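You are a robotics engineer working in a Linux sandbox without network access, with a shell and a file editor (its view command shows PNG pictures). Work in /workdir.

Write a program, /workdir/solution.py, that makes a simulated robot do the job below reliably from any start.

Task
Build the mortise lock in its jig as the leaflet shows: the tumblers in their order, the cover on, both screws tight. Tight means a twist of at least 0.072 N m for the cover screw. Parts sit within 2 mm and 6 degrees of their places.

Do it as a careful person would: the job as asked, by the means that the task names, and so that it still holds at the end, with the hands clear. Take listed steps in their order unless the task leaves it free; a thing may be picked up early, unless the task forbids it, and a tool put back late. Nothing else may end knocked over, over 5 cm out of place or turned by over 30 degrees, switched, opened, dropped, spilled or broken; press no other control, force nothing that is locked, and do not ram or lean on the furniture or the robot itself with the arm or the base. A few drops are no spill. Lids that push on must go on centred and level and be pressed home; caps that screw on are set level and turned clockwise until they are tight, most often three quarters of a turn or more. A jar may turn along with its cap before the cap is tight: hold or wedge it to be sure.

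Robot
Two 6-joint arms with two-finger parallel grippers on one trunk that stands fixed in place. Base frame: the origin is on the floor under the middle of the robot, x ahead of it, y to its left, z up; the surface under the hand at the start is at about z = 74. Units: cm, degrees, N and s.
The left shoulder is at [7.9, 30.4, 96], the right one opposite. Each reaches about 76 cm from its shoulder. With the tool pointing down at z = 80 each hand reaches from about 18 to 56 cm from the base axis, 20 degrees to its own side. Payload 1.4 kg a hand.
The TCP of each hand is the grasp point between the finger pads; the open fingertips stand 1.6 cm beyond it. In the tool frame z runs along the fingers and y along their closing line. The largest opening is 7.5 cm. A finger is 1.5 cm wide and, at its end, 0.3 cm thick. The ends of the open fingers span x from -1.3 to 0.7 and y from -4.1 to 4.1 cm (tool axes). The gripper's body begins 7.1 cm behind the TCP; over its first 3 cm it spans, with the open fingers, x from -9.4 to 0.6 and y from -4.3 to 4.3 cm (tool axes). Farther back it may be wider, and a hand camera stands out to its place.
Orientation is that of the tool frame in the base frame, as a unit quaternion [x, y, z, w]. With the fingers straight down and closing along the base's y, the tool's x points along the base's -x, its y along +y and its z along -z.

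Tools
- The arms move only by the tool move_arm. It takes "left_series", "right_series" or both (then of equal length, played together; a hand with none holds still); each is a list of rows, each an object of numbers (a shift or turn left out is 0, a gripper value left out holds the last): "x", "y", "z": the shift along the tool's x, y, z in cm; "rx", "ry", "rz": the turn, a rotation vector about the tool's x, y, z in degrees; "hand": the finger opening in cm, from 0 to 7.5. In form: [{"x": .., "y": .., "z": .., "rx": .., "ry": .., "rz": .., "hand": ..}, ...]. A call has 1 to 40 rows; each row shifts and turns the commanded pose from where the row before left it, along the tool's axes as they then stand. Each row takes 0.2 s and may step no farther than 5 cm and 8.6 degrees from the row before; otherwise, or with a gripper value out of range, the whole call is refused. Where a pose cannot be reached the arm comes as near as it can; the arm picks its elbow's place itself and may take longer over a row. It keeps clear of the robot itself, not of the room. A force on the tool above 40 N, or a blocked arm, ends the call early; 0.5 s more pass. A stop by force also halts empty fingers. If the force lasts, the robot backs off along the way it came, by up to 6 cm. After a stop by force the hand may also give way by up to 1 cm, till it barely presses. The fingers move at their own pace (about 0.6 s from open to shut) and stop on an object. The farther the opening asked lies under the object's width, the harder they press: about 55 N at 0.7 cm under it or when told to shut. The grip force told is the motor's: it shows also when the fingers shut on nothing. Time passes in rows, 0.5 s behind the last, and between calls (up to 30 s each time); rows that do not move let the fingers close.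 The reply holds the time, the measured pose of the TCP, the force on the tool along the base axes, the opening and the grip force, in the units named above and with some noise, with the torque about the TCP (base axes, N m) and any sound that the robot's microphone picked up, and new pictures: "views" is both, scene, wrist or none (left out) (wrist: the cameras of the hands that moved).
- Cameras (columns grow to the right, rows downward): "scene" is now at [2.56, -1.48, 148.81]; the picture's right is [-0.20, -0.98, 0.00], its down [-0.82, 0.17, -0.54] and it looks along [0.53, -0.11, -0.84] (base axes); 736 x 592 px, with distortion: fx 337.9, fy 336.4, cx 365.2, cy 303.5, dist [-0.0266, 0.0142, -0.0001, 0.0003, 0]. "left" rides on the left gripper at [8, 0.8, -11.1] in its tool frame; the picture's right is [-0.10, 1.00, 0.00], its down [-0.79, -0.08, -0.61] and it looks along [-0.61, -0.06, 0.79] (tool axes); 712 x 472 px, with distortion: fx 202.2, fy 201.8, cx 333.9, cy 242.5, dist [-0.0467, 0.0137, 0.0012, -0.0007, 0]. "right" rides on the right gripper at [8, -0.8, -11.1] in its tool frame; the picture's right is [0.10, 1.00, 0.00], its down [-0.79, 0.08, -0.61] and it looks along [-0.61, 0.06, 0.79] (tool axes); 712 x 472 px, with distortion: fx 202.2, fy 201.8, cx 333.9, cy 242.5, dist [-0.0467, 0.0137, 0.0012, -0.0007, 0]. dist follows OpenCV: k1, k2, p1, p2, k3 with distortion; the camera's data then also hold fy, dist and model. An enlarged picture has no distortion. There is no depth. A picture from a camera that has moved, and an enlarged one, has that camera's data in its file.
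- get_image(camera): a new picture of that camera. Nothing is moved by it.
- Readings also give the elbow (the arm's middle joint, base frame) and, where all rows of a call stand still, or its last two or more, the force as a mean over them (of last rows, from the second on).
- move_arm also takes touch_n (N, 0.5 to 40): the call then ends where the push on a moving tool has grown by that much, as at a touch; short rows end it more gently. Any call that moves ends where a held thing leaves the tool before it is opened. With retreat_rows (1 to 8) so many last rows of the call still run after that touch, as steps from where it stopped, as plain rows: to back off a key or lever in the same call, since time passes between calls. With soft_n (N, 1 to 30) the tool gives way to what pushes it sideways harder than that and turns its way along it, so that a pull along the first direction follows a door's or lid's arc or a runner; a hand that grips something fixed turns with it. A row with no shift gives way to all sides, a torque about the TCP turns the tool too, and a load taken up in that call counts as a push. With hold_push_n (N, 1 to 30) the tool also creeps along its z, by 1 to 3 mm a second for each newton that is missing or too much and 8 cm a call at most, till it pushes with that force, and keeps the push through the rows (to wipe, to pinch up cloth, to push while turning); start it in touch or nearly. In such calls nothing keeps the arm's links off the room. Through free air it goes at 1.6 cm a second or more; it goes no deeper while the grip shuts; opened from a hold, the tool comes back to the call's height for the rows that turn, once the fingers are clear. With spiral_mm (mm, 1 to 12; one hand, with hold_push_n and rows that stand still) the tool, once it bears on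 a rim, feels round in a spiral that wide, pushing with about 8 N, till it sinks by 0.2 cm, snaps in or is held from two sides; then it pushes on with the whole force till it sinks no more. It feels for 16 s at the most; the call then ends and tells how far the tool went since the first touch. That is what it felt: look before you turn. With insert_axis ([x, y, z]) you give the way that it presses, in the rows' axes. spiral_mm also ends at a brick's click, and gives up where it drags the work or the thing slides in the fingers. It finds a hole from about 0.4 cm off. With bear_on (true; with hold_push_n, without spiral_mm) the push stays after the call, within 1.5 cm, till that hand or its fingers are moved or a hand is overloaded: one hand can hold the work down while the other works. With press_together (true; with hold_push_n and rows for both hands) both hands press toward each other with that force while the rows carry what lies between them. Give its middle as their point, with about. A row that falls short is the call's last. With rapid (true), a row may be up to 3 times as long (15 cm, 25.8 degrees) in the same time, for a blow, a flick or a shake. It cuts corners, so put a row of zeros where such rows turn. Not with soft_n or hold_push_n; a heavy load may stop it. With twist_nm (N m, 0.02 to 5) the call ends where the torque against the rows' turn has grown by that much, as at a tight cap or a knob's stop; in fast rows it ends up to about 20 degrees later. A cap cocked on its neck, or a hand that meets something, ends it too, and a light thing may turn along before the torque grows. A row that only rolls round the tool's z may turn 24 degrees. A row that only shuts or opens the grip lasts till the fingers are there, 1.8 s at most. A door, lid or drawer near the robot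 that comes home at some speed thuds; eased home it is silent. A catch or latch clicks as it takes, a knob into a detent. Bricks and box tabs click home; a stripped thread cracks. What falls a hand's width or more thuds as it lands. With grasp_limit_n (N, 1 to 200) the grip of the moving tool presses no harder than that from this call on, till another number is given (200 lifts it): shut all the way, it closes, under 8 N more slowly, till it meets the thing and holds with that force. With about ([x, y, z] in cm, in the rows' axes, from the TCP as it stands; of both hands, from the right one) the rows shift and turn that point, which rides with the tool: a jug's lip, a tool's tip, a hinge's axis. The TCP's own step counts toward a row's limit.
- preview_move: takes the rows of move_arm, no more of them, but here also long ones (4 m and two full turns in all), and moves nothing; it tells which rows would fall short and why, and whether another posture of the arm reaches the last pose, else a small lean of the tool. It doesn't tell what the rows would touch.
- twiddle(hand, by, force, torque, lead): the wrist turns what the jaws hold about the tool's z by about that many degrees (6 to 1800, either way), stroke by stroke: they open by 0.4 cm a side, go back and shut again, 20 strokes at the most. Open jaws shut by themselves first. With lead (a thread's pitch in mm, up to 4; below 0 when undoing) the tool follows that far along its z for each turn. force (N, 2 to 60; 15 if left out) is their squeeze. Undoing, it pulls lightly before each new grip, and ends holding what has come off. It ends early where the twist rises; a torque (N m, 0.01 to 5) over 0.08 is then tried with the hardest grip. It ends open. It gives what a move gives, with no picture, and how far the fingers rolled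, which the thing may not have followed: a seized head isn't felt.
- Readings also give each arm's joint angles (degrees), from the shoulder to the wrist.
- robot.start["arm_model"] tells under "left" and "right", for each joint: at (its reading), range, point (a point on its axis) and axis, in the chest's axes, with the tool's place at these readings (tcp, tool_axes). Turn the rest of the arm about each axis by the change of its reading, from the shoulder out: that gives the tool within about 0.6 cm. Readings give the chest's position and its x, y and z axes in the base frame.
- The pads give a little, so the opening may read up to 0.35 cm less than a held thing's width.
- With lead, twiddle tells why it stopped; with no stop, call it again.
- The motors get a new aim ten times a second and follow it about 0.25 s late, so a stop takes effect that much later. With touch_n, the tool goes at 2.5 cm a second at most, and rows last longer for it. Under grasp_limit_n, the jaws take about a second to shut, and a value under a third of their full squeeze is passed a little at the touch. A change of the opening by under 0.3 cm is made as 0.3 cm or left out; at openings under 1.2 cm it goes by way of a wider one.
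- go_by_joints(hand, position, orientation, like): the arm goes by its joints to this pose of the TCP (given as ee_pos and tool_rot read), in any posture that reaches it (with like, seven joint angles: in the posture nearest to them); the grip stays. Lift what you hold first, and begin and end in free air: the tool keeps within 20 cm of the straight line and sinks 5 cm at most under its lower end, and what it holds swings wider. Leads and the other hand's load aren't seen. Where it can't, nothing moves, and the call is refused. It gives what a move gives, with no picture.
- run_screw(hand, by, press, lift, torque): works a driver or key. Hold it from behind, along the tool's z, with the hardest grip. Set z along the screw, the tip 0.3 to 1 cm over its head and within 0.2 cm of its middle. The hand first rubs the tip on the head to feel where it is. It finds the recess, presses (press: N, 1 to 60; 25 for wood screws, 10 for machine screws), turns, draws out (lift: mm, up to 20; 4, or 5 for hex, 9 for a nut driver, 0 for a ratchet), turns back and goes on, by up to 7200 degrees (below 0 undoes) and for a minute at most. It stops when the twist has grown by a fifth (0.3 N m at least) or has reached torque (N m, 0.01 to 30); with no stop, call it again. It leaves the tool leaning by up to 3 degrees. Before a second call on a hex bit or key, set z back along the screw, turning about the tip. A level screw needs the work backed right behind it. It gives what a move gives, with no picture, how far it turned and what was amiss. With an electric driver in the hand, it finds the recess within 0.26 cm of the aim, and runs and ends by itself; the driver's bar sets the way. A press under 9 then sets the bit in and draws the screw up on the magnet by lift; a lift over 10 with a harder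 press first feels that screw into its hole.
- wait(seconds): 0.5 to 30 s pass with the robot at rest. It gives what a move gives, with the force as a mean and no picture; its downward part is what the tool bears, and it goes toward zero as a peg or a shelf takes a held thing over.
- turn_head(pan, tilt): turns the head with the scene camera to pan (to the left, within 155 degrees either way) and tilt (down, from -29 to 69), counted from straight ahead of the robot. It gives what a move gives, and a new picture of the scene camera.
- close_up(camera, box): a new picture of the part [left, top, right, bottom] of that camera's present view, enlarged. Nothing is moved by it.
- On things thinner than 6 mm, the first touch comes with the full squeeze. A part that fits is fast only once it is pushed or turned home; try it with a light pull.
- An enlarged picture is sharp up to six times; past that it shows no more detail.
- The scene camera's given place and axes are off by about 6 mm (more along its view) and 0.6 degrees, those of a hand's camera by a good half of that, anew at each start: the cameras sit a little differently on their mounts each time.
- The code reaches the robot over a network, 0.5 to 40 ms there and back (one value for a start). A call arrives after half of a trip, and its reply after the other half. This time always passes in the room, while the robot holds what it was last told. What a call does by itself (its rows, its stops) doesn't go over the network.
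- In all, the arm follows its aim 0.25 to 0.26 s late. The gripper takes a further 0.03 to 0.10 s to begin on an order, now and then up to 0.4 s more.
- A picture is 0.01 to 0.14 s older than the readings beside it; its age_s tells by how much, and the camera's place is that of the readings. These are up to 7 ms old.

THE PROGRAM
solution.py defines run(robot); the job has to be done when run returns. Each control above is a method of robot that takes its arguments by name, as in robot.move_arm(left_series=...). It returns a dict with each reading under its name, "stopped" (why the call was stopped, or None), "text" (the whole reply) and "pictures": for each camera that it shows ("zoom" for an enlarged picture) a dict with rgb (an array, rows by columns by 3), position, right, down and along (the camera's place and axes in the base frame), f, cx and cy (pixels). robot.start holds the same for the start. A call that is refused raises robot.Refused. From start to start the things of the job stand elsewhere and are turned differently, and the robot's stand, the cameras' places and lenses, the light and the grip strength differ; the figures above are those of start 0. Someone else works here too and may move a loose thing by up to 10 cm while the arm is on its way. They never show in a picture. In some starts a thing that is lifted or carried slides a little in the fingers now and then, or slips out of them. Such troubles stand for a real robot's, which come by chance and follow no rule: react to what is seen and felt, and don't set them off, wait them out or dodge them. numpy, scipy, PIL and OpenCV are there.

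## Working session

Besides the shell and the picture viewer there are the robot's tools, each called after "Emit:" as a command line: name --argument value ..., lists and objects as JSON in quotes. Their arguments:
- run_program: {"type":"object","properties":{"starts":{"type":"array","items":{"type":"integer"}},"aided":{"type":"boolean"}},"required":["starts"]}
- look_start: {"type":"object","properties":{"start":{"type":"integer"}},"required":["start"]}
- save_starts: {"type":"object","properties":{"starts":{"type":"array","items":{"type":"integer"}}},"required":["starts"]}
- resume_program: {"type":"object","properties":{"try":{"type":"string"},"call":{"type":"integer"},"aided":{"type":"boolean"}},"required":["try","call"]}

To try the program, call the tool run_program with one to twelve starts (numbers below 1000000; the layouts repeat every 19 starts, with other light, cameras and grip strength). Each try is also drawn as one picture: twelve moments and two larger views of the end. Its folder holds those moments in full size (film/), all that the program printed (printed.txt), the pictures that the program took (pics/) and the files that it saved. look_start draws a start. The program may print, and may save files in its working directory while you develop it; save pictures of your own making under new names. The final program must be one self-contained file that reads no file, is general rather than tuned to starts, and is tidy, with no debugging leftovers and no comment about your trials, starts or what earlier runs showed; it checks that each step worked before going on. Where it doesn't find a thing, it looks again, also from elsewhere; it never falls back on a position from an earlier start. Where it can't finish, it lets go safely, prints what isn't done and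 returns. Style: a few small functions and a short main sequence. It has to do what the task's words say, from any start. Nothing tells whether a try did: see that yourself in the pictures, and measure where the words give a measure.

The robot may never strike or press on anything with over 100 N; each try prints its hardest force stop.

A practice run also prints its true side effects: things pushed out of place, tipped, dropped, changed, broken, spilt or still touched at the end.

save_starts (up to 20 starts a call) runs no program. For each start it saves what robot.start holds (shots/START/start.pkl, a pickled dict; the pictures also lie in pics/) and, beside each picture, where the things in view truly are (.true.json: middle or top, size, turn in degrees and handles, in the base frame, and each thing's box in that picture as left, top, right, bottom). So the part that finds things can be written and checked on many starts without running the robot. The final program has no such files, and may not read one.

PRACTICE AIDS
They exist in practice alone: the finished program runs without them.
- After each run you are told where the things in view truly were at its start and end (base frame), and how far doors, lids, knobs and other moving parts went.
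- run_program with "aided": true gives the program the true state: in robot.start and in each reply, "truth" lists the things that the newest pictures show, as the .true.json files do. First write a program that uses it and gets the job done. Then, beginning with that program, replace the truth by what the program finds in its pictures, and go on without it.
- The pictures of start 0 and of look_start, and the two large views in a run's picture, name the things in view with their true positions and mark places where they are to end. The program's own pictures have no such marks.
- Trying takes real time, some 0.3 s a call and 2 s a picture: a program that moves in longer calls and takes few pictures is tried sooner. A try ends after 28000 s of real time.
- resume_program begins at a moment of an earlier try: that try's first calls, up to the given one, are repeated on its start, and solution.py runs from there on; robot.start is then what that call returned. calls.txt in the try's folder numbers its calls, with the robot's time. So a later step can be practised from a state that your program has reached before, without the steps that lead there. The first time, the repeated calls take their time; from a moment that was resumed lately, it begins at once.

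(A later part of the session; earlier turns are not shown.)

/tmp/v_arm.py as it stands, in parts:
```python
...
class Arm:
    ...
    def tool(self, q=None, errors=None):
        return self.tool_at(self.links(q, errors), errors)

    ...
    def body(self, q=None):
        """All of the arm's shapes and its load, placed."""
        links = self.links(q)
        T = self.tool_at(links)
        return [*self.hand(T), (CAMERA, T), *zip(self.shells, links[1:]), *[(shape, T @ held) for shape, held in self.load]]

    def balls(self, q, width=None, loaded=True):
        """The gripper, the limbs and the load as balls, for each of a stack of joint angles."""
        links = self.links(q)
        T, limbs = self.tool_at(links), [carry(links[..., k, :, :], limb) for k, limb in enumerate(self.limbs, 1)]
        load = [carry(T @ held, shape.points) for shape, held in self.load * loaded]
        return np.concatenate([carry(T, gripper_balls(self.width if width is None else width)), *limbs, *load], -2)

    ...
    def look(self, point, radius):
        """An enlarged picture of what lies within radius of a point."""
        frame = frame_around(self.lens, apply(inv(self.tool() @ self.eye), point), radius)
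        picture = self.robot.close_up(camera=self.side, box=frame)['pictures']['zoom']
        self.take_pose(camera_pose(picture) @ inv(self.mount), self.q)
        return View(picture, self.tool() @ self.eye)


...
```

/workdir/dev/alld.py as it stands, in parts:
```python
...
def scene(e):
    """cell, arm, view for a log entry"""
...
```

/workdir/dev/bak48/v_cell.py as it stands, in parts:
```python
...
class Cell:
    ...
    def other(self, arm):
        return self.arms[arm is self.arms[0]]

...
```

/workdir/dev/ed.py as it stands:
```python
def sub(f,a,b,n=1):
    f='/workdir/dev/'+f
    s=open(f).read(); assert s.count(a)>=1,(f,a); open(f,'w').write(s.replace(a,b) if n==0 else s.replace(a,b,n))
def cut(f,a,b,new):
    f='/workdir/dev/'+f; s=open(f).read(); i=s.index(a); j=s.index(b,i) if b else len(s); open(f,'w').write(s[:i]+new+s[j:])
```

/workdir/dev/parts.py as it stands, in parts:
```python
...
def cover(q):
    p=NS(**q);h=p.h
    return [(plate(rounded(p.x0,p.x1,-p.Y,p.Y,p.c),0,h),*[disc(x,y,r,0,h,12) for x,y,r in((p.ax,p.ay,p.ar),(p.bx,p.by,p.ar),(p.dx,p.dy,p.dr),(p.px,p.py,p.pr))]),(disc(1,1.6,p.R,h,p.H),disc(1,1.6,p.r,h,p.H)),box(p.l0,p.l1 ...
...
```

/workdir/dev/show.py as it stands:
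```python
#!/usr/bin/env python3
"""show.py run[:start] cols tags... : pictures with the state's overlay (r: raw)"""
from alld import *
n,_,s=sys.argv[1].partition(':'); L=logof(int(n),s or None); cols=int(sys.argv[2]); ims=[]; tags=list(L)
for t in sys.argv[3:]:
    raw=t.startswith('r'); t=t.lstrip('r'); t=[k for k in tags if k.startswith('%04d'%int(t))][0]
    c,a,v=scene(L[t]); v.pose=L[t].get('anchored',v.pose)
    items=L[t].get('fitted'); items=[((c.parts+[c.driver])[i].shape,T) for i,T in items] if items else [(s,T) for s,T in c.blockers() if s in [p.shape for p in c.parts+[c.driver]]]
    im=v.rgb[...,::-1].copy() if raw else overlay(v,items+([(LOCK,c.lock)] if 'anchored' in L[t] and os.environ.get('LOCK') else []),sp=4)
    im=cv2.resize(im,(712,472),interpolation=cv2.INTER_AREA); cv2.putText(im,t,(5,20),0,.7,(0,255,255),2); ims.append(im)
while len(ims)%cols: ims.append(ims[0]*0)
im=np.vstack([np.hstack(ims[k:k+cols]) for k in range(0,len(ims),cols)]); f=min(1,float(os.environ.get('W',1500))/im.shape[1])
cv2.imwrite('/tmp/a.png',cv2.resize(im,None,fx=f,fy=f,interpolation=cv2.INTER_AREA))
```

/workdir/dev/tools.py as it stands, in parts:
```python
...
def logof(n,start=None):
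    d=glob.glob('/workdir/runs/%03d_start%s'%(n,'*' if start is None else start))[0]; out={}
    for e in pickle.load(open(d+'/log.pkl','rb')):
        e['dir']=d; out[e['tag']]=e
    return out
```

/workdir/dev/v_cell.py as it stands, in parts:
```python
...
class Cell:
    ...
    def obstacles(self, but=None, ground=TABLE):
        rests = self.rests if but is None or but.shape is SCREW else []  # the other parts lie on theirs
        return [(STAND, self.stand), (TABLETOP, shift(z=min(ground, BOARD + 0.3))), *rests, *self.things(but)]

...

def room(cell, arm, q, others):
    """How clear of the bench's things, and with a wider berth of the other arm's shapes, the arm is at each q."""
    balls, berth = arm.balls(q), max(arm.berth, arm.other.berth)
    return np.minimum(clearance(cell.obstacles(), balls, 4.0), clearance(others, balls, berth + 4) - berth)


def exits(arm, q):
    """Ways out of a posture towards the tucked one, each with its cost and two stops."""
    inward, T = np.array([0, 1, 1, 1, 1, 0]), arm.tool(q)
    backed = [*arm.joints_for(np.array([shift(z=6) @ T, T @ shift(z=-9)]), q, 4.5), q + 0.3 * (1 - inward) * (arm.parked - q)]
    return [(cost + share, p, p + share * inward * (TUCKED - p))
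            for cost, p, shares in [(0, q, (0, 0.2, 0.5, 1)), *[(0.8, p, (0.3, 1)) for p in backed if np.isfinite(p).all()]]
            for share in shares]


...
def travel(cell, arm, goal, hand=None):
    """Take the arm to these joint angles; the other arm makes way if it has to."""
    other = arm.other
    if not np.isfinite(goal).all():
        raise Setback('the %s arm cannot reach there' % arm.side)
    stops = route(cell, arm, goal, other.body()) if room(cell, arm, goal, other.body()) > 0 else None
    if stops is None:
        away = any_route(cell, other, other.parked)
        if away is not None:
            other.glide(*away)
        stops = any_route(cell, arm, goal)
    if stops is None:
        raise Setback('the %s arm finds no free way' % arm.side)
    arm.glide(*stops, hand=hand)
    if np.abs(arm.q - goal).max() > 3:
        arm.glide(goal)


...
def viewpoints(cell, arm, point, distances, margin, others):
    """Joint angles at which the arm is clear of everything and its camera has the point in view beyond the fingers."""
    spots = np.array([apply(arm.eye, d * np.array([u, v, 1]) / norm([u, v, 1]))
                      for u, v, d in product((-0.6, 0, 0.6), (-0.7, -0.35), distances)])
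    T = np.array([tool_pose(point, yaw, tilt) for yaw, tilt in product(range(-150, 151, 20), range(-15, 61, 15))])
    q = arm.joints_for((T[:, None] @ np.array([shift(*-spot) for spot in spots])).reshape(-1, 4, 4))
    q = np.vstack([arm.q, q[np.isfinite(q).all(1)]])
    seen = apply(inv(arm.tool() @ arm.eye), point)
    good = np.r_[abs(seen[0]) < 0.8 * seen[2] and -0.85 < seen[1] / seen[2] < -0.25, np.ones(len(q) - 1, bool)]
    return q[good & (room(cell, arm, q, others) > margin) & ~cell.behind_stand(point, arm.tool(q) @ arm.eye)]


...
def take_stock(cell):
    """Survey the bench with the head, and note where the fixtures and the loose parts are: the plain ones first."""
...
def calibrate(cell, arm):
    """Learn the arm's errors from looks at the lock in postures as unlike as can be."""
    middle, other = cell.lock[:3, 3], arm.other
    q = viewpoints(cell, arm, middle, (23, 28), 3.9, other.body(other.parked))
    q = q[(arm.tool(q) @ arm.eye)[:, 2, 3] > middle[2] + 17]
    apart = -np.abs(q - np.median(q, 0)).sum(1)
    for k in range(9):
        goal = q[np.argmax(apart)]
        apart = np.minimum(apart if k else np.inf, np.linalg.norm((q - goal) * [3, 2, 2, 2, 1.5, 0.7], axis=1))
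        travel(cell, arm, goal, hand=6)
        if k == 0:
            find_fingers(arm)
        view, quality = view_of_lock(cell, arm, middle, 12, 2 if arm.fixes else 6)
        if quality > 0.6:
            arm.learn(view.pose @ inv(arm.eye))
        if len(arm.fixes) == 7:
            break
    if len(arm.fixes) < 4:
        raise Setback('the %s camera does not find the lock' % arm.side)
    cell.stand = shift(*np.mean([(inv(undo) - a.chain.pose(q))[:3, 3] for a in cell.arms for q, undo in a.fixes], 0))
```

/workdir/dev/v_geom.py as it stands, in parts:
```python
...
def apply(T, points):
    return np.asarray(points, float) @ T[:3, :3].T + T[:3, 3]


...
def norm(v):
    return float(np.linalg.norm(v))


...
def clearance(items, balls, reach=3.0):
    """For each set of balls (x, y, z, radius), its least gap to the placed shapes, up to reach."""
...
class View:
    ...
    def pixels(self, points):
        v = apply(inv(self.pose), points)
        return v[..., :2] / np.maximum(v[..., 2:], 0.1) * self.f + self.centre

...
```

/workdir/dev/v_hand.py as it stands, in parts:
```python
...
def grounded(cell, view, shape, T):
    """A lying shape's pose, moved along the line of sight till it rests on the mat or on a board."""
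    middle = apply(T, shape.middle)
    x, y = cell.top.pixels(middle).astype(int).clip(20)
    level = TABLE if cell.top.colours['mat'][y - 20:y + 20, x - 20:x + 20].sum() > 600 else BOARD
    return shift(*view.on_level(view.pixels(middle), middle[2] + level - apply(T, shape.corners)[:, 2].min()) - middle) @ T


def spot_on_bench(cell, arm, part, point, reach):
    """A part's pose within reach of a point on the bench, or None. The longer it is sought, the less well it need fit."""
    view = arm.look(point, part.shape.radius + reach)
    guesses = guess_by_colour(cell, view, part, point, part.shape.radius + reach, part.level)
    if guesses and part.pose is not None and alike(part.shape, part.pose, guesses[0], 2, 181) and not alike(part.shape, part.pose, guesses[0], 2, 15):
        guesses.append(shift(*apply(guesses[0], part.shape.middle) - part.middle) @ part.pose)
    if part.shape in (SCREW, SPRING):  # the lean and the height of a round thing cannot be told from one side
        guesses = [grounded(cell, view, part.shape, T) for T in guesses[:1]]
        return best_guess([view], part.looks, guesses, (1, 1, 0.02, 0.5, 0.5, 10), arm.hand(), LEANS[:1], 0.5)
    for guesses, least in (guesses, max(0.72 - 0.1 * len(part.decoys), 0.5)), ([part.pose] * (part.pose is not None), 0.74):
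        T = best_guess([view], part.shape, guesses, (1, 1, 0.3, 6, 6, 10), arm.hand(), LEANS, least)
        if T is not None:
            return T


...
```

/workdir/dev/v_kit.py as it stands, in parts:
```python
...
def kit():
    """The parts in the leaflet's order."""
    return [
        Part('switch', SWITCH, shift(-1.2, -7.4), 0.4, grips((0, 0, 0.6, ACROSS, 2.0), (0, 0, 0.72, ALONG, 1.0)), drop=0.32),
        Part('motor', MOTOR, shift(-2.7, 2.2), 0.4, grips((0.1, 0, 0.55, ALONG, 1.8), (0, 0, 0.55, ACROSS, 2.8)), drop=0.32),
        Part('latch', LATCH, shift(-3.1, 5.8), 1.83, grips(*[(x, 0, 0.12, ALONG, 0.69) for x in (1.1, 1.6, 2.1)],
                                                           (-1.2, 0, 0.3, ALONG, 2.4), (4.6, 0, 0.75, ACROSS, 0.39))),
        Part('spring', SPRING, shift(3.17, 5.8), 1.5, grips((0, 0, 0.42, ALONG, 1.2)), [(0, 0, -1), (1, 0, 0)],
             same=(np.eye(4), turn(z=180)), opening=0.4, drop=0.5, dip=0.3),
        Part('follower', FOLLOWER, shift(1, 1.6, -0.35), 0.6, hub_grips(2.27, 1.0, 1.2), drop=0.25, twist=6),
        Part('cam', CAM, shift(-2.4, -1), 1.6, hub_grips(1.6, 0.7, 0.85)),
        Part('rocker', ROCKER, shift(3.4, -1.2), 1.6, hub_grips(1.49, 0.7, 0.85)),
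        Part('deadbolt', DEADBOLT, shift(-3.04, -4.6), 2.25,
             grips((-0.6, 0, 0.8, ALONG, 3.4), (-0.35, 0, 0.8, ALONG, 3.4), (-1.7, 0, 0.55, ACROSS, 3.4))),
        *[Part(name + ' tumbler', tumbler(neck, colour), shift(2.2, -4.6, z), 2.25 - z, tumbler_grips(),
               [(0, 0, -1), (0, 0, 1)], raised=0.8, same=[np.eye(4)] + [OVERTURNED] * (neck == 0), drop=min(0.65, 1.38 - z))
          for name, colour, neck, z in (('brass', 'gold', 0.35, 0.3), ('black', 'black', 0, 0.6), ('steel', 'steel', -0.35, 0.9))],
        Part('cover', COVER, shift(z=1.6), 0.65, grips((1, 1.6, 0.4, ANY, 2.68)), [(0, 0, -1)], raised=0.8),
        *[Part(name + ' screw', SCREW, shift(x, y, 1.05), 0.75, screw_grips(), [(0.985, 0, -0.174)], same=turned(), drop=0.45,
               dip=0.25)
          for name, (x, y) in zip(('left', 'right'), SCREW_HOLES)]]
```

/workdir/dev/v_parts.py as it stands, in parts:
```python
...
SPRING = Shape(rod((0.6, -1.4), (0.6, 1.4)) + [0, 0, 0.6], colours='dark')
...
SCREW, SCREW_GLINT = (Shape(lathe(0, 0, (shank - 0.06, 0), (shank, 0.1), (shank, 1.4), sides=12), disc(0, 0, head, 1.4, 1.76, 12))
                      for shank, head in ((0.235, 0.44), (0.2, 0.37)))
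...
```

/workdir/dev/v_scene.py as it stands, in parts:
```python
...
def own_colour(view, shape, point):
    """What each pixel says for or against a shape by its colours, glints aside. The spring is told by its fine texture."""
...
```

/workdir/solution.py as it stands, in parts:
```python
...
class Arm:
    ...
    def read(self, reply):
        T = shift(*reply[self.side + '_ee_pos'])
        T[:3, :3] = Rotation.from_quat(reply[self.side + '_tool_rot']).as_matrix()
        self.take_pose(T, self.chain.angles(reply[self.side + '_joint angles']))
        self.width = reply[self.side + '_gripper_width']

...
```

```bash
cd /workdir/dev; cat > /tmp/e1.py <<'E'
from ed import *
sub('v_hand.py','''def spot_on_bench(''','''def coiled(arm, T):
    """Whether a close look shows coils where the spring is guessed to be; from its end, the rocker has the same outline."""
    middle = apply(T, SPRING.middle)
    view = arm.look(middle, 3)
    x, y = view.pixels(apply(T, SPRING.inside)).astype(int).clip(0, view.size - 1).T
    return own_colour(view, SPRING, middle)[y, x].mean() > -0.1


def spot_on_bench(''')
sub('v_hand.py','''        guesses = [grounded(cell, view, part.shape, T) for T in guesses[:1]]
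''','''        guesses = [grounded(cell, view, part.shape, T) for T in guesses if part.shape is SCREW or coiled(arm, T)][:1]
''')
E
PYTHONPATH=$PYTHONPATH:. python3 /tmp/e1.py; F="^left_\|^right_\|^right j\|^chest\|^head\|BLOCKED\|post_obs\| lock [01]\|seated\|noted\|guesses"; for s in 192 196 204 206 207; do echo == $s; ./lg 070_start$s "$F" | grep -B9 "did not close on the \(scr\|left\|right\|sw\|mot\)" | grep -v "refine\|^--" | cut -c1-140; done
```

```text
== 192
652 choose_move right screw right w 1.8 pick h-50 t42 place h-50 t42 e125
654 spot right screw True [60.17 -18.99 74.36] yaw -173 down [.99 . -.16]
654 choose_move right screw right w 1.9 pick h-48 t36 place h-15 t36 e100
656 ground 73.65457479838331 74.46690384991174
659 settle 8,5,27
660 at grasp [-.05 -.05 -.06]
661 grip 0 .0 36.3
662 grip 2.9 2.91 .1
663 grasp:1677 < shift_part:2092 < fit_part:2114 < persist:2137 Setback('the fingers did not close on the right screw')
665 spot right screw True [59.44 -18.81 74.36] yaw -131 down [.99 . -.14]
665 choose_move right screw right w .92 pick h49 t44 place h40 t42 e91
667 spot right screw True [58.85 -19.43 74.37] yaw -133 down [.98 -. -.18]
669 ground 74.2744945332767 74.48669640803074
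673 settle 22,5,15 -3,-5,8
674 at grasp [-.1 . -.32]
675 grip 0 .0 41.1
676 grip 1.92 1.89 .0
677 grasp:1677 < shift_part:2092 < fit_part:2114 < persist:2137 Setback('the fingers did not close on the right screw')
688 rummaged [.83 .82 .82 .82]
688 spot right screw True [58.96 -18.36 74.91] yaw -80 down [.89 -.05 .46]
689 settle 
690 at grasp [-.07 -.04 .08]
691 grip 0 .0 41.6
692 grip 2.6 2.6 .1
693 grasp:1677 < shift_part:2092 < fit_part:2114 < persist:2137 Setback('the fingers did not close on the right screw')
== 196
49 spot switch True [31.11 -40.77 75. ] yaw 129 down [-.33 .17 -.93]
49 choose_move switch right w 2.0 pick h-139 t2 place h90 t12 e75
51 spot switch True [30.99 -40.57 74.98] yaw 129 down [-.33 .19 -.93]
54 settle -4,23,-9 -6,-4,-3
55 at grasp [.27 -.03 .17]
56 grip 0 1.34 30.4
57 grip 3.0 3.04 .1
58 grasp:1677 < shift_part:2092 < fit_part:2114 < persist:2137 Setback('the fingers did not close on the switch')
561 choose_move right screw right w .92 pick h22 t12 place h-120 t12 e131
563 spot right screw True [46.76 -38.25 74.38] yaw -159 down [.98 -. -.18]
563 choose_move right screw right w .92 pick h21 t11 place h-120 t12 e131
565 ground 74.67237155345116 74.5004420736904
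569 settle 14,-7,7 1,-0,1
570 at grasp [.01 -.02 -.14]
571 grip 0 .0 39.5
572 grip 1.92 1.9 .1
573 grasp:1677 < shift_part:2092 < fit_part:2114 < persist:2137 Setback('the fingers did not close on the right screw')
578 spot right screw True [46.83 -38.31 74.37] yaw -155 down [.98 -. -.18]
578 choose_move right screw right w .92 pick h25 t30 place h40 t30 e126
580 spot right screw True [46.85 -38.22 74.37] yaw -153 down [.98 .01 -.18]
582 ground 74.6104025241272 74.4876273734572
584 settle 
585 at grasp [-.44 .05 -.47]
586 grip 0 .0 39.3
587 grip 1.92 1.9 .0
588 grasp:1677 < shift_part:2092 < fit_part:2114 < persist:2137 Setback('the fingers did not close on the right screw')
== 204
535 spot left screw True [32.81 -1.1 74.36] yaw -139 down [.99 -. -.17]
535 choose_move left screw left w .92 pick h-139 t-28 place h-24 t52 e116
537 spot left screw True [33.06 -.91 74.37] yaw -148 down [.99 . -.12]
539 ground 75.68241352124029 74.45285340088877
543 settle 0,13,-2 -3,8,-0
545 at grasp [.03 -.04 -.22]
546 grip 0 .0 43.6
547 grip 1.92 1.91 .2
548 grasp:1677 < shift_part:2092 < fit_part:2114 < persist:2137 Setback('the fingers did not close on the left screw')
548 choose_move left screw left w .92 pick h-148 t-31 place h-24 t52 e116
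550 spot left screw True [33.03 -.94 74.37] yaw -146 down [.98 . -.17]
550 choose_move left screw left w .92 pick h-146 t-28 place h-24 t52 e116
552 ground 75.58278656169361 74.48632506643358
556 settle 3,-27,5 -6,-5,-3
557 at grasp [.02 .05 -.34]
558 grip 0 .0 43.0
559 grip 1.92 1.91 .1
560 grasp:1677 < shift_part:2092 < fit_part:2114 < persist:2137 Setback('the fingers did not close on the left screw')
== 206
457 choose_move left screw right w .92 pick h41 t-28 place h-12 t52 e86
459 spot left screw True [29.93 -42.31 74.36] yaw 53 down [.99 -. -.16]
459 choose_move left screw right w .92 pick h53 t-29 place h-12 t52 e86
461 ground 74.4189028508316 74.46958302201924
466 settle -3,15,-3 10,11,17 6,-6,6
467 at grasp [.02 .08 .02]
468 grip 0 .0 43.0
469 grip 1.92 1.89 .1
470 grasp:1677 < shift_part:2092 < fit_part:2114 < persist:2137 Setback('the fingers did not close on the left screw')
== 207
82 spot motor True [53.21 33.7 75.22] yaw -153 down [-.3 .14 -.94]
82 choose_move motor left w 1.8 pick h26 t13 place h-60 t30 e117
84 settle -8,-4,8
85 at grasp [.11 -.01 .19]
86 grip 0 .0 .0
87 grip 2.8 2.81 .2
88 grasp:1677 < shift_part:2092 < fit_part:2114 < persist:2137 Setback('the fingers did not close on the motor')
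```

```bash
cd /workdir/dev; W=1400 ./show.py 70:204 3 537 550 562; cp /tmp/a.png /tmp/b1.png; W=1400 ./show.py 70:196 3 563 580 590;  cp /tmp/a.png /tmp/b2.png; W=1400 ./show.py 70:192 3 654 667 688; cp /tmp/a.png /tmp/b3.png; python3 -c "
import cv2,numpy as np
cv2.imwrite('/tmp/a.png',np.vstack([cv2.imread('/tmp/b%d.png'%k) for k in (1,2,3)]))"; F="^left_\|^right_\|^right j\|^chest\|^head\|post_obs\| lock [01]\|seated\|noted\|guesses\|refine"; ./lg 070_start204 "$F" | sed -n '/^560 grasp/,/===== right screw/p' | cut -c1-170 | head -50
```

```text
560 grasp:1677 < shift_part:2092 < fit_part:2114 < persist:2137 Setback('the fingers did not close on the left screw')
560 choose_move left screw left w .92 pick h-146 t-28 place h-24 t52 e116
562 spot left screw True [36. -.16 74.36] yaw -67 down [.99 . -.15]
562 choose_move left screw left w .92 pick h-67 t11 place h-80 t12 e134
564 spot left screw True [36.48 -.69 74.35] yaw -60 down [.99 -. -.16]
566 ground 74.78997244962831 74.46223426420309
571 settle -13,26,-22 -5,10,-6 -6,3,0
572 at grasp [-.04 .07 -.4 ]
573 grip 0 .78 55.7
576 STOPPED move_arm stopped in row 1 (left hand): the held thing left the tool; the commanded pose is now the measured one
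576 BLOCKED clock: 985.5
left joints allow a turn about the tool's z of: [100.0, -140.0]
576 follow:722 < glide:741 < travel:1280 < put_down:1824 < deliver:2078 < shift_part:2093 < fit_part:2114 < persist:2137 Blocked('the left arm was stopped: stopped in row
577 grip 0 .0 43.4
590 choose_move left screw right w .92 pick h4 t12 place h40 t12 e84
592 spot left screw True [37.58 .31 74.36] yaw 180 down [.99 -. -.14]
592 choose_move left screw right w .92 pick h-1 t14 place h40 t12 e84
594 ground 74.43076802560816 74.45465156243142
597 settle -0,3,-9
598 at grasp [.02 -.03 -.33]
599 grip 0 .78 56.4
606 grip 1.78 1.79 .3
607 choose_move left screw right w .92 pick h-140 t-28 place h-24 t52 e94
609 spot left screw True [42.42 -54.01 74.36] yaw -139 down [.98 -. -.17]
609 choose_move left screw right w .92 pick h-139 t-28 place h-24 t52 e94
611 ground 74.15598865932631 74.48217109814293
613 settle 
614 at grasp [.16 -.25 .03]
615 grip 0 .78 56.3
624 settle 18,-16,41 12,-9,32 15,1,32
627 settle 8,8,37
633 settle 21,-1,56 16,7,45
636 settle 8,2,25
642 settle 22,40,69 14,15,44
645 settle 9,6,27
650 grip 1.38 1.36 .0
653 ===== right screw
```

View /tmp/a.png

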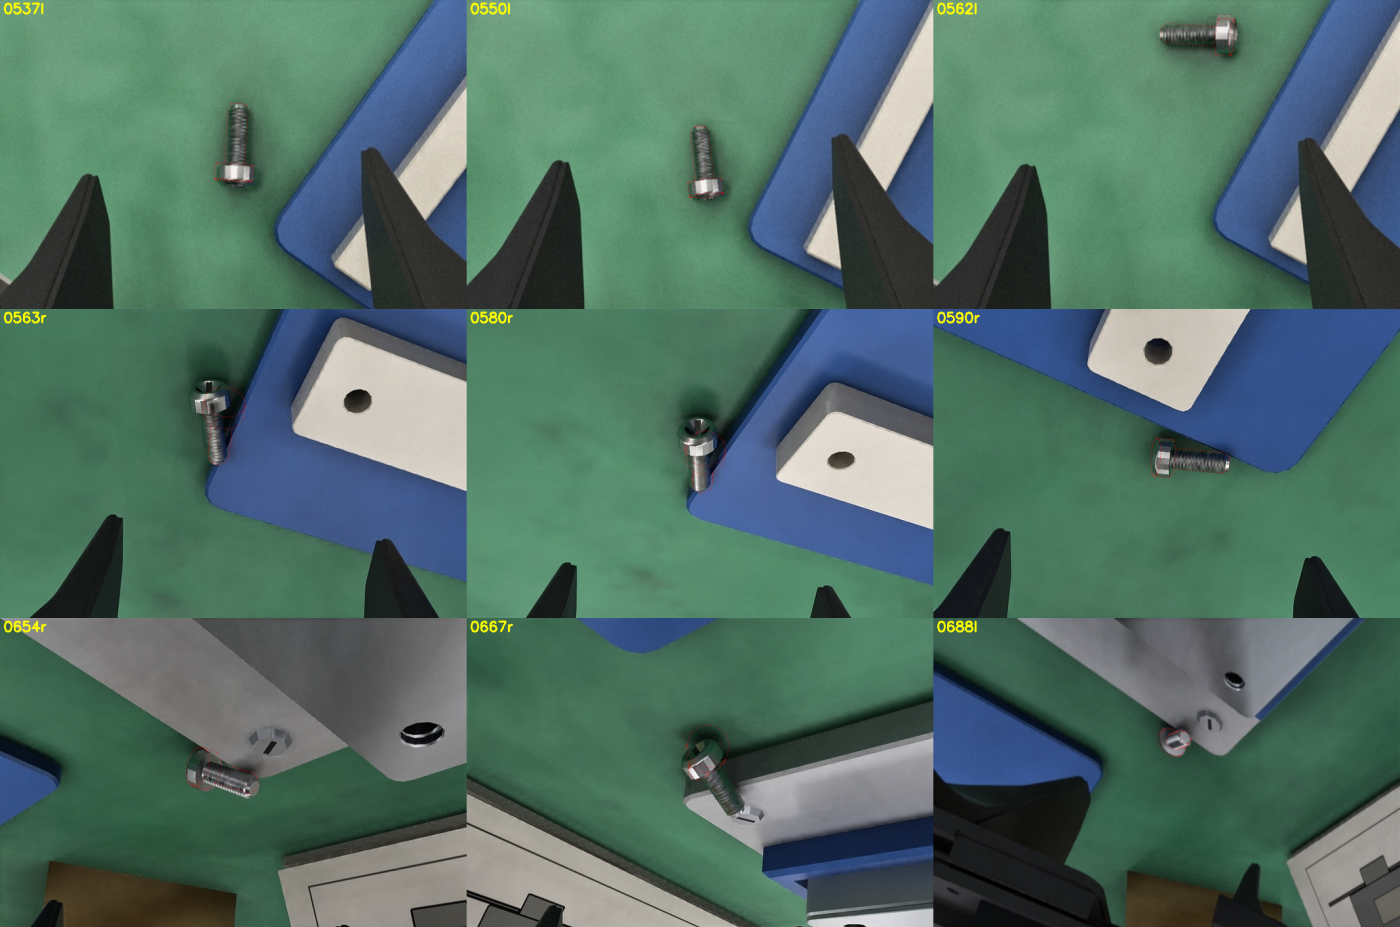

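```bash
cd /workdir/dev; F="^left_\|^right_\|^right j\|^chest\|^head\|post_obs\| lock [01]\|noted\|guesses\|refine\|settle"; ./lg 070_start205 "$F" | grep -B6 -A4 "passed its limit" | cut -c1-220; ./lg 070_start200 "$F" | sed -n '/===== brass/,/===== cover/p' | cut -c1-150 | awk '/seated False/{n++; if(n%4)next} {print}' | head -70;  ./lg 070_start202 "$F" | grep -B4 "cannot reach" | cut -c1-200
```

```text
15 eye [-.37 .07 1.02 -.24 .2 .15]
31 eye [.06 .13 .31 .04 .22 -.2 ]
35 STOPPED move_arm stopped in row 11 (right hand): the force on the tool passed its limit at 40 N (the readings are from after the stop); the commanded pose is now the measured one
35 BLOCKED clock: 77.0
35 follow:722 < glide:741 < travel:1280 < calibrate:1370 < persist:2137 Blocked('the right arm was stopped: stopped in row 11 (right hand): the force on the tool passed its limit at 40 N (the readings are from after the 
37 eye [-.01 -.01 -.04 -.06 .24 -.13]
47 ===== uncover
47 ===== switch
47 choose_move switch right w 1.0 pick h6 t18 place h0 t18 e112
431 ===== brass tumbler
431 choose_move brass tumbler right w 2.2 pick h-13 t30 place h-1 t30 e80
433 spot brass tumbler True [42.96 -33.73 75.28] yaw -14 down [-. .02 -1. ]
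433 choose_move brass tumbler right w 2.2 pick h-14 t30 place h-1 t30 e80
436 at grasp [-.15 -.03 -.09]
437 grip 0 2.15 28.0
460 seated False [.02 -.01 .76 -.24 .35 .44]
481 seated False [-.02 -.02 .76 -.04 .18 .2 ]
502 seated False [-.02 -. .77 -.13 .03 -.2 ]
514 seated False [.01 .01 .77 .05 -.28 .19]
539 seated False [.05 .01 .76 -.32 .06 .52]
558 seated False [-.02 -.01 .77 .06 -.21 .71]
565 lower_in:1813 < put_in:1850 < deliver:2076 < shift_part:2093 < fit_part:2114 < persist:2137 Setback('the brass tumbler does not go in')
566 grip 0 2.11 26.0
571 grip 3.11 3.07 .1
572 choose_move brass tumbler right w 2.2 pick h40 t31 place h-1 t30 e80
574 spot brass tumbler True [45.45 -54.19 74.47] yaw 40 down [.01 .01 -1. ]
574 choose_move brass tumbler right w 2.2 pick h40 t29 place h-1 t30 e80
582 at grasp [.05 -.02 .19]
583 grip 0 2.11 26.3
601 seated True [.03 -.02 .2 .6 -2.96 -.26]
601 seated True c [.03 -.02 .2 .6 -2.96 -.26]
603 grip 2.71 2.71 .1
606 seated True [.03 -.01 .05 -.22 .32 -.27]
606 ===== black tumbler
606 choose_move black tumbler right w 2.2 pick h-13 t32 place h-1 t30 e80
608 seated False [-13.47 -30.37 -.6 -1.11 .43 -13.49]
608 spot black tumbler True [41.52 -39.12 75.34] yaw -14 down [. .02 -1. ]
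608 choose_move black tumbler right w 2.2 pick h-14 t30 place h-1 t30 e80
611 at grasp [-.11 .01 .04]
612 grip 0 2.08 29.5
639 reach:746 < press:780 < try_entry:1791 < lower_in:1808 < put_in:1850 < deliver:2076 < shift_part:2093 < fit_part:2114 < persist:2137 Setback('the 
640 grip 0 2.08 29.4
640 travel:1271 < put_in:1846 < deliver:2076 < shift_part:2086 < fit_part:2114 < persist:2137 Setback('the right arm cannot reach there')
641 grip 0 2.08 29.6
646 grip 3.08 3.1 .0
647 choose_move black tumbler right w 2.2 pick h20 t30 place h-1 t30 e80
649 spot black tumbler True [42.25 -54.31 74.57] yaw 19 down [.02 .01 -1. ]
649 choose_move black tumbler right w 2.2 pick h19 t29 place h-1 t30 e80
651 at grasp [.03 . .08]
652 grip 0 2.11 26.8
671 seated True [-.03 -.04 .1 -.22 1.6 .26]
671 seated True c [-.03 -.04 .1 -.22 1.6 .26]
673 grip 2.71 2.71 .1
676 seated True [-. -.03 .05 -.76 .2 .43]
676 ===== steel tumbler
676 choose_move steel tumbler right w 1.96 pick h-13 t-0 place h-20 t0 e79
678 seated False [-10.56 -19.66 -.85 -.27 -.34 -13.39]
678 spot steel tumbler True [44.43 -28.41 75.39] yaw -14 down [-.01 . -1. ]
678 choose_move steel tumbler right w 1.96 pick h-14 t0 place h-20 t0 e79
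685 at grasp [-.16 .02 -.04]
686 grip 0 2.05 28.8
693 grip 3.05 3.04 .0
694 choose_move steel tumbler right w 2.2 pick h-20 t30 place h-1 t30 e80
696 spot steel tumbler True [36.23 -54.08 74.13] yaw -20 down [-. .02 -1. ]
696 choose_move steel tumbler right w 2.2 pick h-20 t30 place h-1 t30 e80
703 at grasp [.05 .03 .25]
704 grip 0 2.08 29.2
709 try_entry:1784 < lower_in:1808 < put_in:1850 < deliver:2076 < shift_part:2093 < fit_part:2114 < persist:2137 Setback('the steel tumbler sits badly
710 grip 0 2.08 29.4
715 grip 3.08 3.1 .1
716 choose_move steel tumbler right w 2.2 pick h-20 t31 place h-1 t30 e80
718 spot steel tumbler True [36.99 -53.99 74.23] yaw -12 down [-. .02 -1. ]
718 choose_move steel tumbler right w 2.2 pick h-12 t30 place h-1 t30 e80
725 at grasp [.08 .11 .17]
726 grip 0 2.08 28.9
727 STOPPED move_arm stopped in row 6 (right hand): the held thing left the tool; the commanded pose is now the measured one
727 BLOCKED clock: 1250.3
727 follow:722 < glide:741 < lift:756 < grasp:1680 < shift_part:2092 < fit_part:2114 < persist:2137 Blocked('the right arm was stopped: stopped in row
728 grip 0 .0 13.5
245 choose_move follower left w 2.27 pick h-17 t49 place h-75 t48 e73
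248 spot follower False
249 seated False [15.02 6.49 -.85 -.14 -.82 58.42]
249 spot follower True [66.1 -1.4 74.94] yaw 58 down [-.01 .01 -1. ]
249 reach:746 < move:751 < grasp:1664 < shift_part:2092 < fit_part:2114 < persist:2137 Setback('the left arm cannot reach there')
```

```bash
cd /workdir/dev; ./lg 070_start205 "xxxx" | grep -A22 "^35 STOPPED" | cut -c1-260; ./lg 070_start205 "xxxx" | grep -B8 "^35 STOPPED" | cut -c1-160;  ./show.py 70:200 2 459 460 r459 r460
```

```text
35 STOPPED move_arm stopped in row 11 (right hand): the force on the tool passed its limit at 40 N (the readings are from after the stop); the commanded pose is now the measured one
35 BLOCKED clock: 77.0
left_ee_pos: [10.02, 54.06, 102.07]
left_tool_rot: [-.648, .76, .03, .04]
left_ft_force: [-.2, .1, .0]
left_ft_torque: [-.02, .01, .01]
left_gripper_width: 5.98
left_gripper_force: .0
left_joint angles: [-80.8, -1.2, .0, 95.8, 79.7, 89.6, .1]
left_elbow: [6.21, 31.4, 122.41]
right_ee_pos: [56.28, -9.43, 81.06]
right_tool_rot: [.464, .877, .122, -.032]
right_ft_force: [7.1, 1.7, -1.1]
right_ft_torque: [-.05, -.02, .05]
right_gripper_width: 5.98
right_gripper_force: .0
right_joint angles: [14.1, 73.7, .0, 29.3, 70.3, 77.1, 70.6]
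right_elbow: [32.51, -23.4, 103.41]
right joints allow a turn about the tool's z of: [40.0, -10.0]
chest position: [.02, .0, 95.99]
35 follow:722 < glide:741 < travel:1280 < calibrate:1370 < persist:2137 Blocked('the right arm was stopped: stopped in row 11 (right hand): the force on the tool passed its limit at 40 N (the readings are from after the 
37 eye [-.01 -.01 -.04 -.06 .24 -.13]
38 lock 0038r q .79 [.09 -.15 -.22 .14 -.41 -.32]
20 lock 0020l q .82 [.06 -.21 .21 .27 -1.1 .19]
22 lock 0022l q .86 [.19 .14 -.17 -.02 .28 .44]
24 lock 0024l q .84 [.07 -.01 .06 .23 -.25 -.09]
26 lock 0026l q .80 [.2 . .01 .24 -.09 .07]
28 lock 0028l q .83 [-.03 -.12 .05 .13 -.39 .1 ]
31 eye [.06 .13 .31 .04 .22 -.2 ]
32 lock 0032r q .81 [.85 -1.43 .4 -2.95 1.64 -.04]
34 lock 0034r q .82 [-2.46 -.06 -1.02 -1.07 3.27 .72]
35 STOPPED move_arm stopped in row 11 (right hand): the force on the tool passed its limit at 40 N (the readings are from after the stop); the commanded pose is
```

View /tmp/a.png

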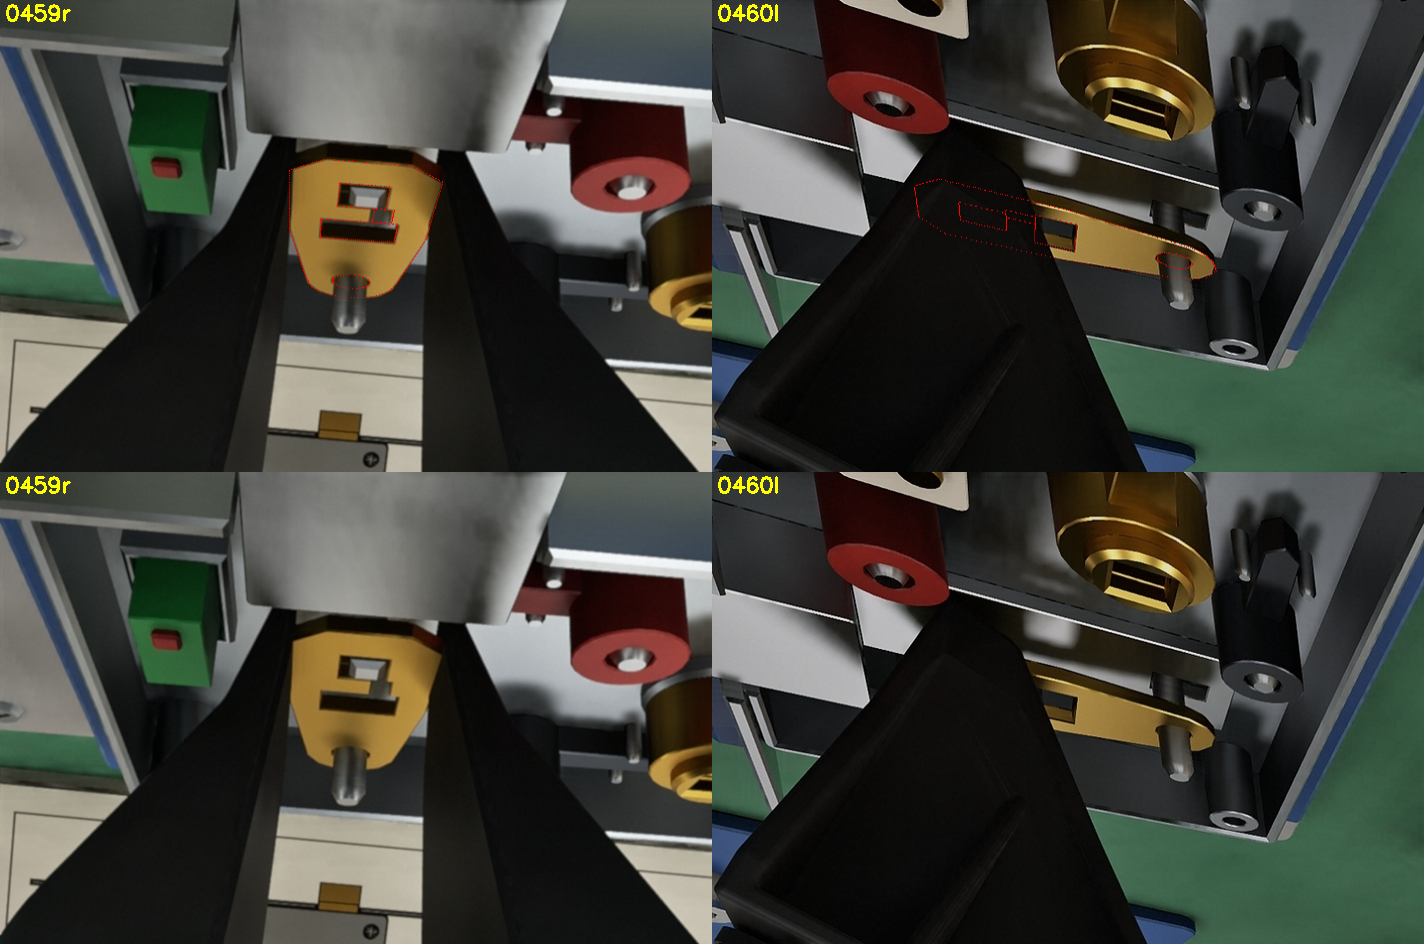

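```bash
cd /workdir/dev; sed -i 's/drop=min(0.65, 1.38 - z)/drop=min(0.85, 1.38 - z)/' v_kit.py; cat > /tmp/t10.py <<'E'
import sys,re,subprocess; sys.path.insert(0,'/workdir/dev')
from alld import *
for s in '192 194 195 196 197 198 200 202 204 205 206 207'.split():
    L=logof(70,s); tags=[k for k in L if k[:4].isdigit() and int(k[:4])<48 and k[-1] in 'lr' and 'anchored' in L[k]]
    fin,_,_=scene(L['switch'])
    out=[]
    for side in 'lr':
        qs=[L[k]['state']['arms'][side=='r'] for k in tags if k[-1]==side]
        arm=fin.arms[side=='r']; arm.width=6
        row=[]
        for a,b in zip([None]+qs,qs):
            g=clearance(fin.obstacles()[1:],arm.balls(b['q']),9.0)
            if a: 
                path=np.linspace(a['q'],b['q'],20); gp=clearance(fin.obstacles()[1:],arm.balls(path),9.0).min()
            else: gp=9
            d=(arm.tool(b['q'])-arm.tool(b['q'],b['errors']))[:3,3]
            row.append('%.0f/%.0f(%.0f)'%(g,gp,norm(d)))
        out.append(' '.join(row))
    print(s,' || '.join(out))
E
python3 /tmp/t10.py
```

```text
192 9/9(2) 8/8(1) 6/6(1) 9/6(0) 9/9(0) 8/8(0) 9/8(0) || 9/9(2) 6/6(1) 9/6(0) 9/9(0) 5/5(0) 9/5(0) 9/8(0)
194 9/9(2) 8/8(1) 9/8(0) 7/7(0) 9/7(0) 8/7(0) 9/8(0) || 9/9(1) 9/9(0) 8/8(0) 9/8(0) 8/8(0) 9/8(0) 8/8(0)
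195 9/9(3) 9/9(1) 8/8(0) 9/8(0) 9/9(0) 9/9(0) 9/9(0) || 9/9(1) 9/9(0) 9/9(0) 9/9(0) 8/8(0) 5/5(0) 9/5(0)
196 8/9(2) 8/8(0) 4/4(0) 9/4(0) 9/9(0) 9/9(0) 9/9(0) || 9/9(1) 9/9(1) 9/9(0) 9/8(0) 8/7(0) 9/8(0) 9/9(0)
197 9/9(2) 9/9(0) 7/7(0) 9/7(0) 8/8(0) 9/8(0) 8/7(0) || 9/9(1) 9/9(0) 8/8(0) 8/8(0) 9/8(0) 9/9(0) 8/7(0)
198 9/9(3) 9/9(1) 7/7(0) 9/7(0) 9/9(0) 9/8(0) 8/8(0) || 7/9(1) 5/5(1) 9/5(0) 6/5(0) 9/6(0) 8/7(0) 9/7(0)
200 9/9(2) 8/8(1) 9/8(0) 8/8(0) 9/8(0) 9/9(0) 9/9(0) || 9/9(2) 9/9(0) 9/9(0) 8/8(0) 9/8(0) 9/8(0) 9/8(0)
202 9/9(1) 9/9(0) 9/9(0) 9/9(0) 9/9(0) 7/7(0) 9/7(0) || 9/9(1) 9/9(0) 9/9(0) 9/9(0) 9/9(0) 9/8(0) 7/7(0)
204 9/9(1) 9/9(0) 8/7(0) 7/7(0) 9/7(0) 9/9(0) 9/9(0) || 9/9(1) 9/9(1) 9/9(0) 9/9(0) 9/8(0) 9/8(0) 9/9(0)
205 9/9(2) 9/9(1) 8/7(0) 9/7(0) 9/9(0) 9/8(0) 9/9(0) || 7/9(1) 5/4(0) 7/5(0) 7/7(2) 9/7(2) 9/9(0) 9/8(0)
206 9/9(1) 9/9(0) 9/8(0) 9/8(0) 9/9(0) 9/8(0) 9/9(0) || 9/9(1) 9/9(0) 9/9(0) 9/8(0) 9/9(0) 8/8(0) 9/8(0)
207 9/9(1) 9/9(0) 8/8(0) 6/6(0) 9/6(0) 9/9(0) 8/8(0) || 9/9(2) 9/9(0) 7/7(0) 9/7(0) 9/9(0) 8/7(0) 9/8(0)
```

```bash
cd /workdir/dev; cat > /tmp/e1.py <<'E'
from ed import *
cut('v_cell.py','def room(','def exits(','''def roomy(cell, arm, q, others, margin=0.0):
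    """Whether at each q the arm is that clear of the bench's things and, with a wider berth, of the other arm's shapes."""
    balls, berth = arm.balls(q), max(arm.berth, arm.other.berth) + margin
    return (clearance(cell.obstacles(), balls, margin + 0.5) > margin) & (clearance(others, balls, berth + 0.5) > berth)


''')
sub('v_cell.py','if room(cell, arm, goal, other.body()) > 0 else','if roomy(cell, arm, goal, other.body()) else')
sub('v_cell.py','(room(cell, arm, q, others) > margin)','roomy(cell, arm, q, others, margin)')
E
PYTHONPATH=$PYTHONPATH:. python3 /tmp/e1.py; grep -n "room(" v_*.py x_log*.py; grep -n "^def clearance" -A22 v_geom.py; cat > /tmp/t11.py <<'E'
import sys,re,subprocess; sys.path.insert(0,'/workdir/dev')
from alld import *
seen=set()
for d in sorted(glob.glob('/workdir/runs/06[7-9]_*')+glob.glob('/workdir/runs/070_*')):
    n,s=re.findall(r'(\d+)_start(\d+)',d)[0]
    if int(s)%19 in seen: continue
    L=logof(int(n),s)
    if 'switch' not in L: continue
    seen.add(int(s)%19)
    cell,_,_=scene(L['switch']); middle=cell.lock[:3,3]; row=[]
    for arm in cell.arms:
        for m in 3.9,6:
            q=viewpoints(cell,arm,middle,(23,28),m,arm.other.body(arm.other.parked)); q=q[(arm.tool(q)@arm.eye)[:,2,3]>middle[2]+17]
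            row.append('%3d %s'%(len(q),np.ptp(q,axis=0).round().astype(int)))
    print(int(s)%19,' | '.join(row))
E
python3 /tmp/t11.py
```

```text
215:def clearance(items, balls, reach=3.0):
216-    """For each set of balls (x, y, z, radius), its least gap to the placed shapes, up to reach."""
217-    flat = balls.reshape(-1, 4)
218-    gap = np.full(len(flat), reach)
219-    for (shape, T), chosen in product(items, (flat[:, 3] < 0.5, flat[:, 3] >= 0.5)):
220-        radii = flat[chosen, 3]
221-        gap[chosen] = np.minimum(gap[chosen], shape.gaps(apply(inv(T), flat[chosen, :3]), reach + radii.max(initial=0)) - radii)
222-    return gap.reshape(balls.shape[:-1]).min(-1)
223-
224-
225-def rests_on(items, shape, T):
226-    """Whether a placed shape about touches one of the others, and reaches into none."""
227-    return -0.7 < max(max(other.depth(apply(inv(U) @ T, np.vstack([shape.skin, shape.inside]))),
228-                           shape.depth(apply(inv(T) @ U, other.skin))) for other, U in items) < 0.3
229-
230-
231-# ---------------------------------------------------------------- pictures and edge fitting
232-
233-# log(red / green) and log(blue / green) of the colours on the bench
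234-HUES = dict(mat=(-0.49, -0.25), blue=(-0.4, 0.47), grey=(0, 0), green=(-1.0, -0.62), red=(0.9, -0.1), gold=(0.15, -0.6))
235-
236-
237-class View:
0  67 [ 39  37  65  70  81 223] |  58 [ 35  35  65  70  75 223] | 276 [ 64  71 106  80  90 223] | 212 [ 61  69 101  80  90 223]
1 176 [ 51  59  95  78  90 221] | 138 [ 45  58  93  78  75 220] | 236 [ 56  73 103  79  89 223] | 181 [ 46  66  99  78  74 223]
3 103 [ 43  47  74  74  85 223] |  87 [ 43  45  73  72  85 216] | 154 [ 50  55  87  76  89 223] | 129 [ 45  55  87  76  89 223]
6 216 [ 55  66  95  80  89 226] | 190 [ 52  64  95  80  89 226] | 155 [ 45  54  87  76  91 224] | 126 [ 45  54  87  76  82 224]
7 101 [ 43  45  72  72  85 224] |  81 [ 43  40  70  72  85 216] | 162 [ 46  58  88  76  89 222] | 129 [ 46  53  88  76  89 222]
8  74 [ 37  40  63  70  88 221] |  60 [ 36  37  63  70  84 214] | 278 [ 62  77 108  79  90 224] | 228 [ 62  70 102  79  90 224]
9 103 [ 42  47  72  74  85 224] |  90 [ 42  46  72  71  85 217] | 172 [ 53  58  90  78  89 223] | 156 [ 53  58  90  78  89 223]
11 160 [ 50  58  87  78  90 223] | 146 [ 50  57  86  78  90 223] | 103 [ 42  48  75  72  85 223] |  87 [ 39  46  75  72  85 217]
13  23 [ 32  26  46  62  73 213] |  22 [ 32  24  46  62  73 213] | 145 [ 49  50  83  76  90 224] | 132 [ 49  50  83  76  90 224]
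16 107 [ 45  46  72  71  83 222] |  87 [ 45  41  72  71  83 214] | 126 [ 49  48  79  74  89 221] | 115 [ 49  48  79  74  89 221]
17 169 [ 53  57  91  78  89 222] | 150 [ 53  57  91  78  89 222] |  92 [ 42  42  72  72  85 223] |  81 [ 42  42  72  72  85 218]
18  70 [ 40  38  61  70  84 222] |  57 [ 40  36  61  70  84 222] | 122 [ 44  48  78  74  91 222] | 103 [ 43  47  78  74  91 222]
2  75 [ 40  44  65  69  85 220] |  60 [ 40  39  65  69  85 219] |  98 [ 41  46  72  73  89 215] |  82 [ 41  42  72  73  89 214]
4  92 [ 42  41  72  70  84 222] |  79 [ 42  41  72  70  84 216] | 168 [ 51  56  88  78  89 222] | 135 [ 45  56  88  78  89 222]
5  62 [ 36  38  61  66  83 220] |  52 [ 36  37  61  66  83 220] | 224 [ 56  60  95  78  90 226] | 195 [ 53  60  95  78  90 226]
10  53 [ 33  37  58  67  73 223] |  46 [ 33  35  58  67  73 223] | 113 [ 45  47  74  73  89 221] |  99 [ 44  46  74  73  89 221]
12  63 [ 36  40  62  67  83 220] |  52 [ 36  34  59  67  83 220] | 208 [ 55  64  97  79  90 224] | 179 [ 55  64  97  79  90 223]
14  74 [ 36  40  66  69  83 221] |  62 [ 36  36  66  69  83 221] | 189 [ 55  59  94  78  90 226] | 159 [ 51  59  94  78  90 226]
15 107 [ 44  51  78  71  90 220] |  86 [ 40  51  78  71  76 214] | 287 [ 63  76 104  77  89 222] | 249 [ 62  72 102  77  89 222]
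```

```bash
cd /workdir/dev; sed -i 's/(23, 28), 3.9, other.body/(23, 28), 6, other.body/' v_cell.py; grep -n "(23, 28)" v_cell.py; ./m x_log x_log2 && python3 -c "
import ast;ast.parse(open('/workdir/solution.py').read())"; mkdir -p bak71; cp v_*.py bak71/; cat > /tmp/t12.py <<'E'
import sys,re; sys.path.insert(0,'/workdir/dev')
from alld import *
L=logof(70,'198'); c,a,v=scene(L['0379r']); c.top=scene(L['0013top'])[2]
print(spot_on_bench(c,a,c.cover,c.cover.middle,2.5) is not None)
L=logof(70,'192')
for t in '0205l','0271l':
    c,a,v=scene(L[t]); c.top=scene(L['0013top'])[2]; p=c.parts[3]; print(t,spot_on_bench(c,a,p,p.middle,2.5) is not None)
L=logof(70,'200'); c,a,top=scene(L['0849top'])
globals()['survey']=lambda r: top; globals()['park']=lambda c: 0
take_stock(c); print([(p.name,p.middle.round(1),p.vague) for p in c.screws], len(c.rests))
E
python3 /tmp/t12.py
```

```text
183:    q = viewpoints(cell, arm, middle, (23, 28), 6, other.body(other.parked))
Traceback (most recent call last):
  File "/tmp/t12.py", line 4, in <module>
    print(spot_on_bench(c,a,c.cover,c.cover.middle,2.5) is not None)
          ~~~~~~~~~~~~~^^^^^^^^^^^^^^^^^^^^^^^^^^^^^^^^
  File "v_hand", line 176, in spot_on_bench
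  File "v_hand", line 153, in guess_by_colour
NameError: name 'say' is not defined
```

```bash
cd /workdir/dev; sed -i 's/^from alld import \*/from alld import *\nimport alld; alld.say=lambda *a:0/; s/^globals()\[.survey.\].*/alld.survey=lambda r: top; alld.park=lambda c: 0/' /tmp/t12.py; python3 /tmp/t12.py
```

```text
True
0205l False
0271l True
[('left screw', array([ 45.9, -43.6,  74.6]), False), ('right screw', array([ 56.9, -37.6,  74.6]), False)] 12
```

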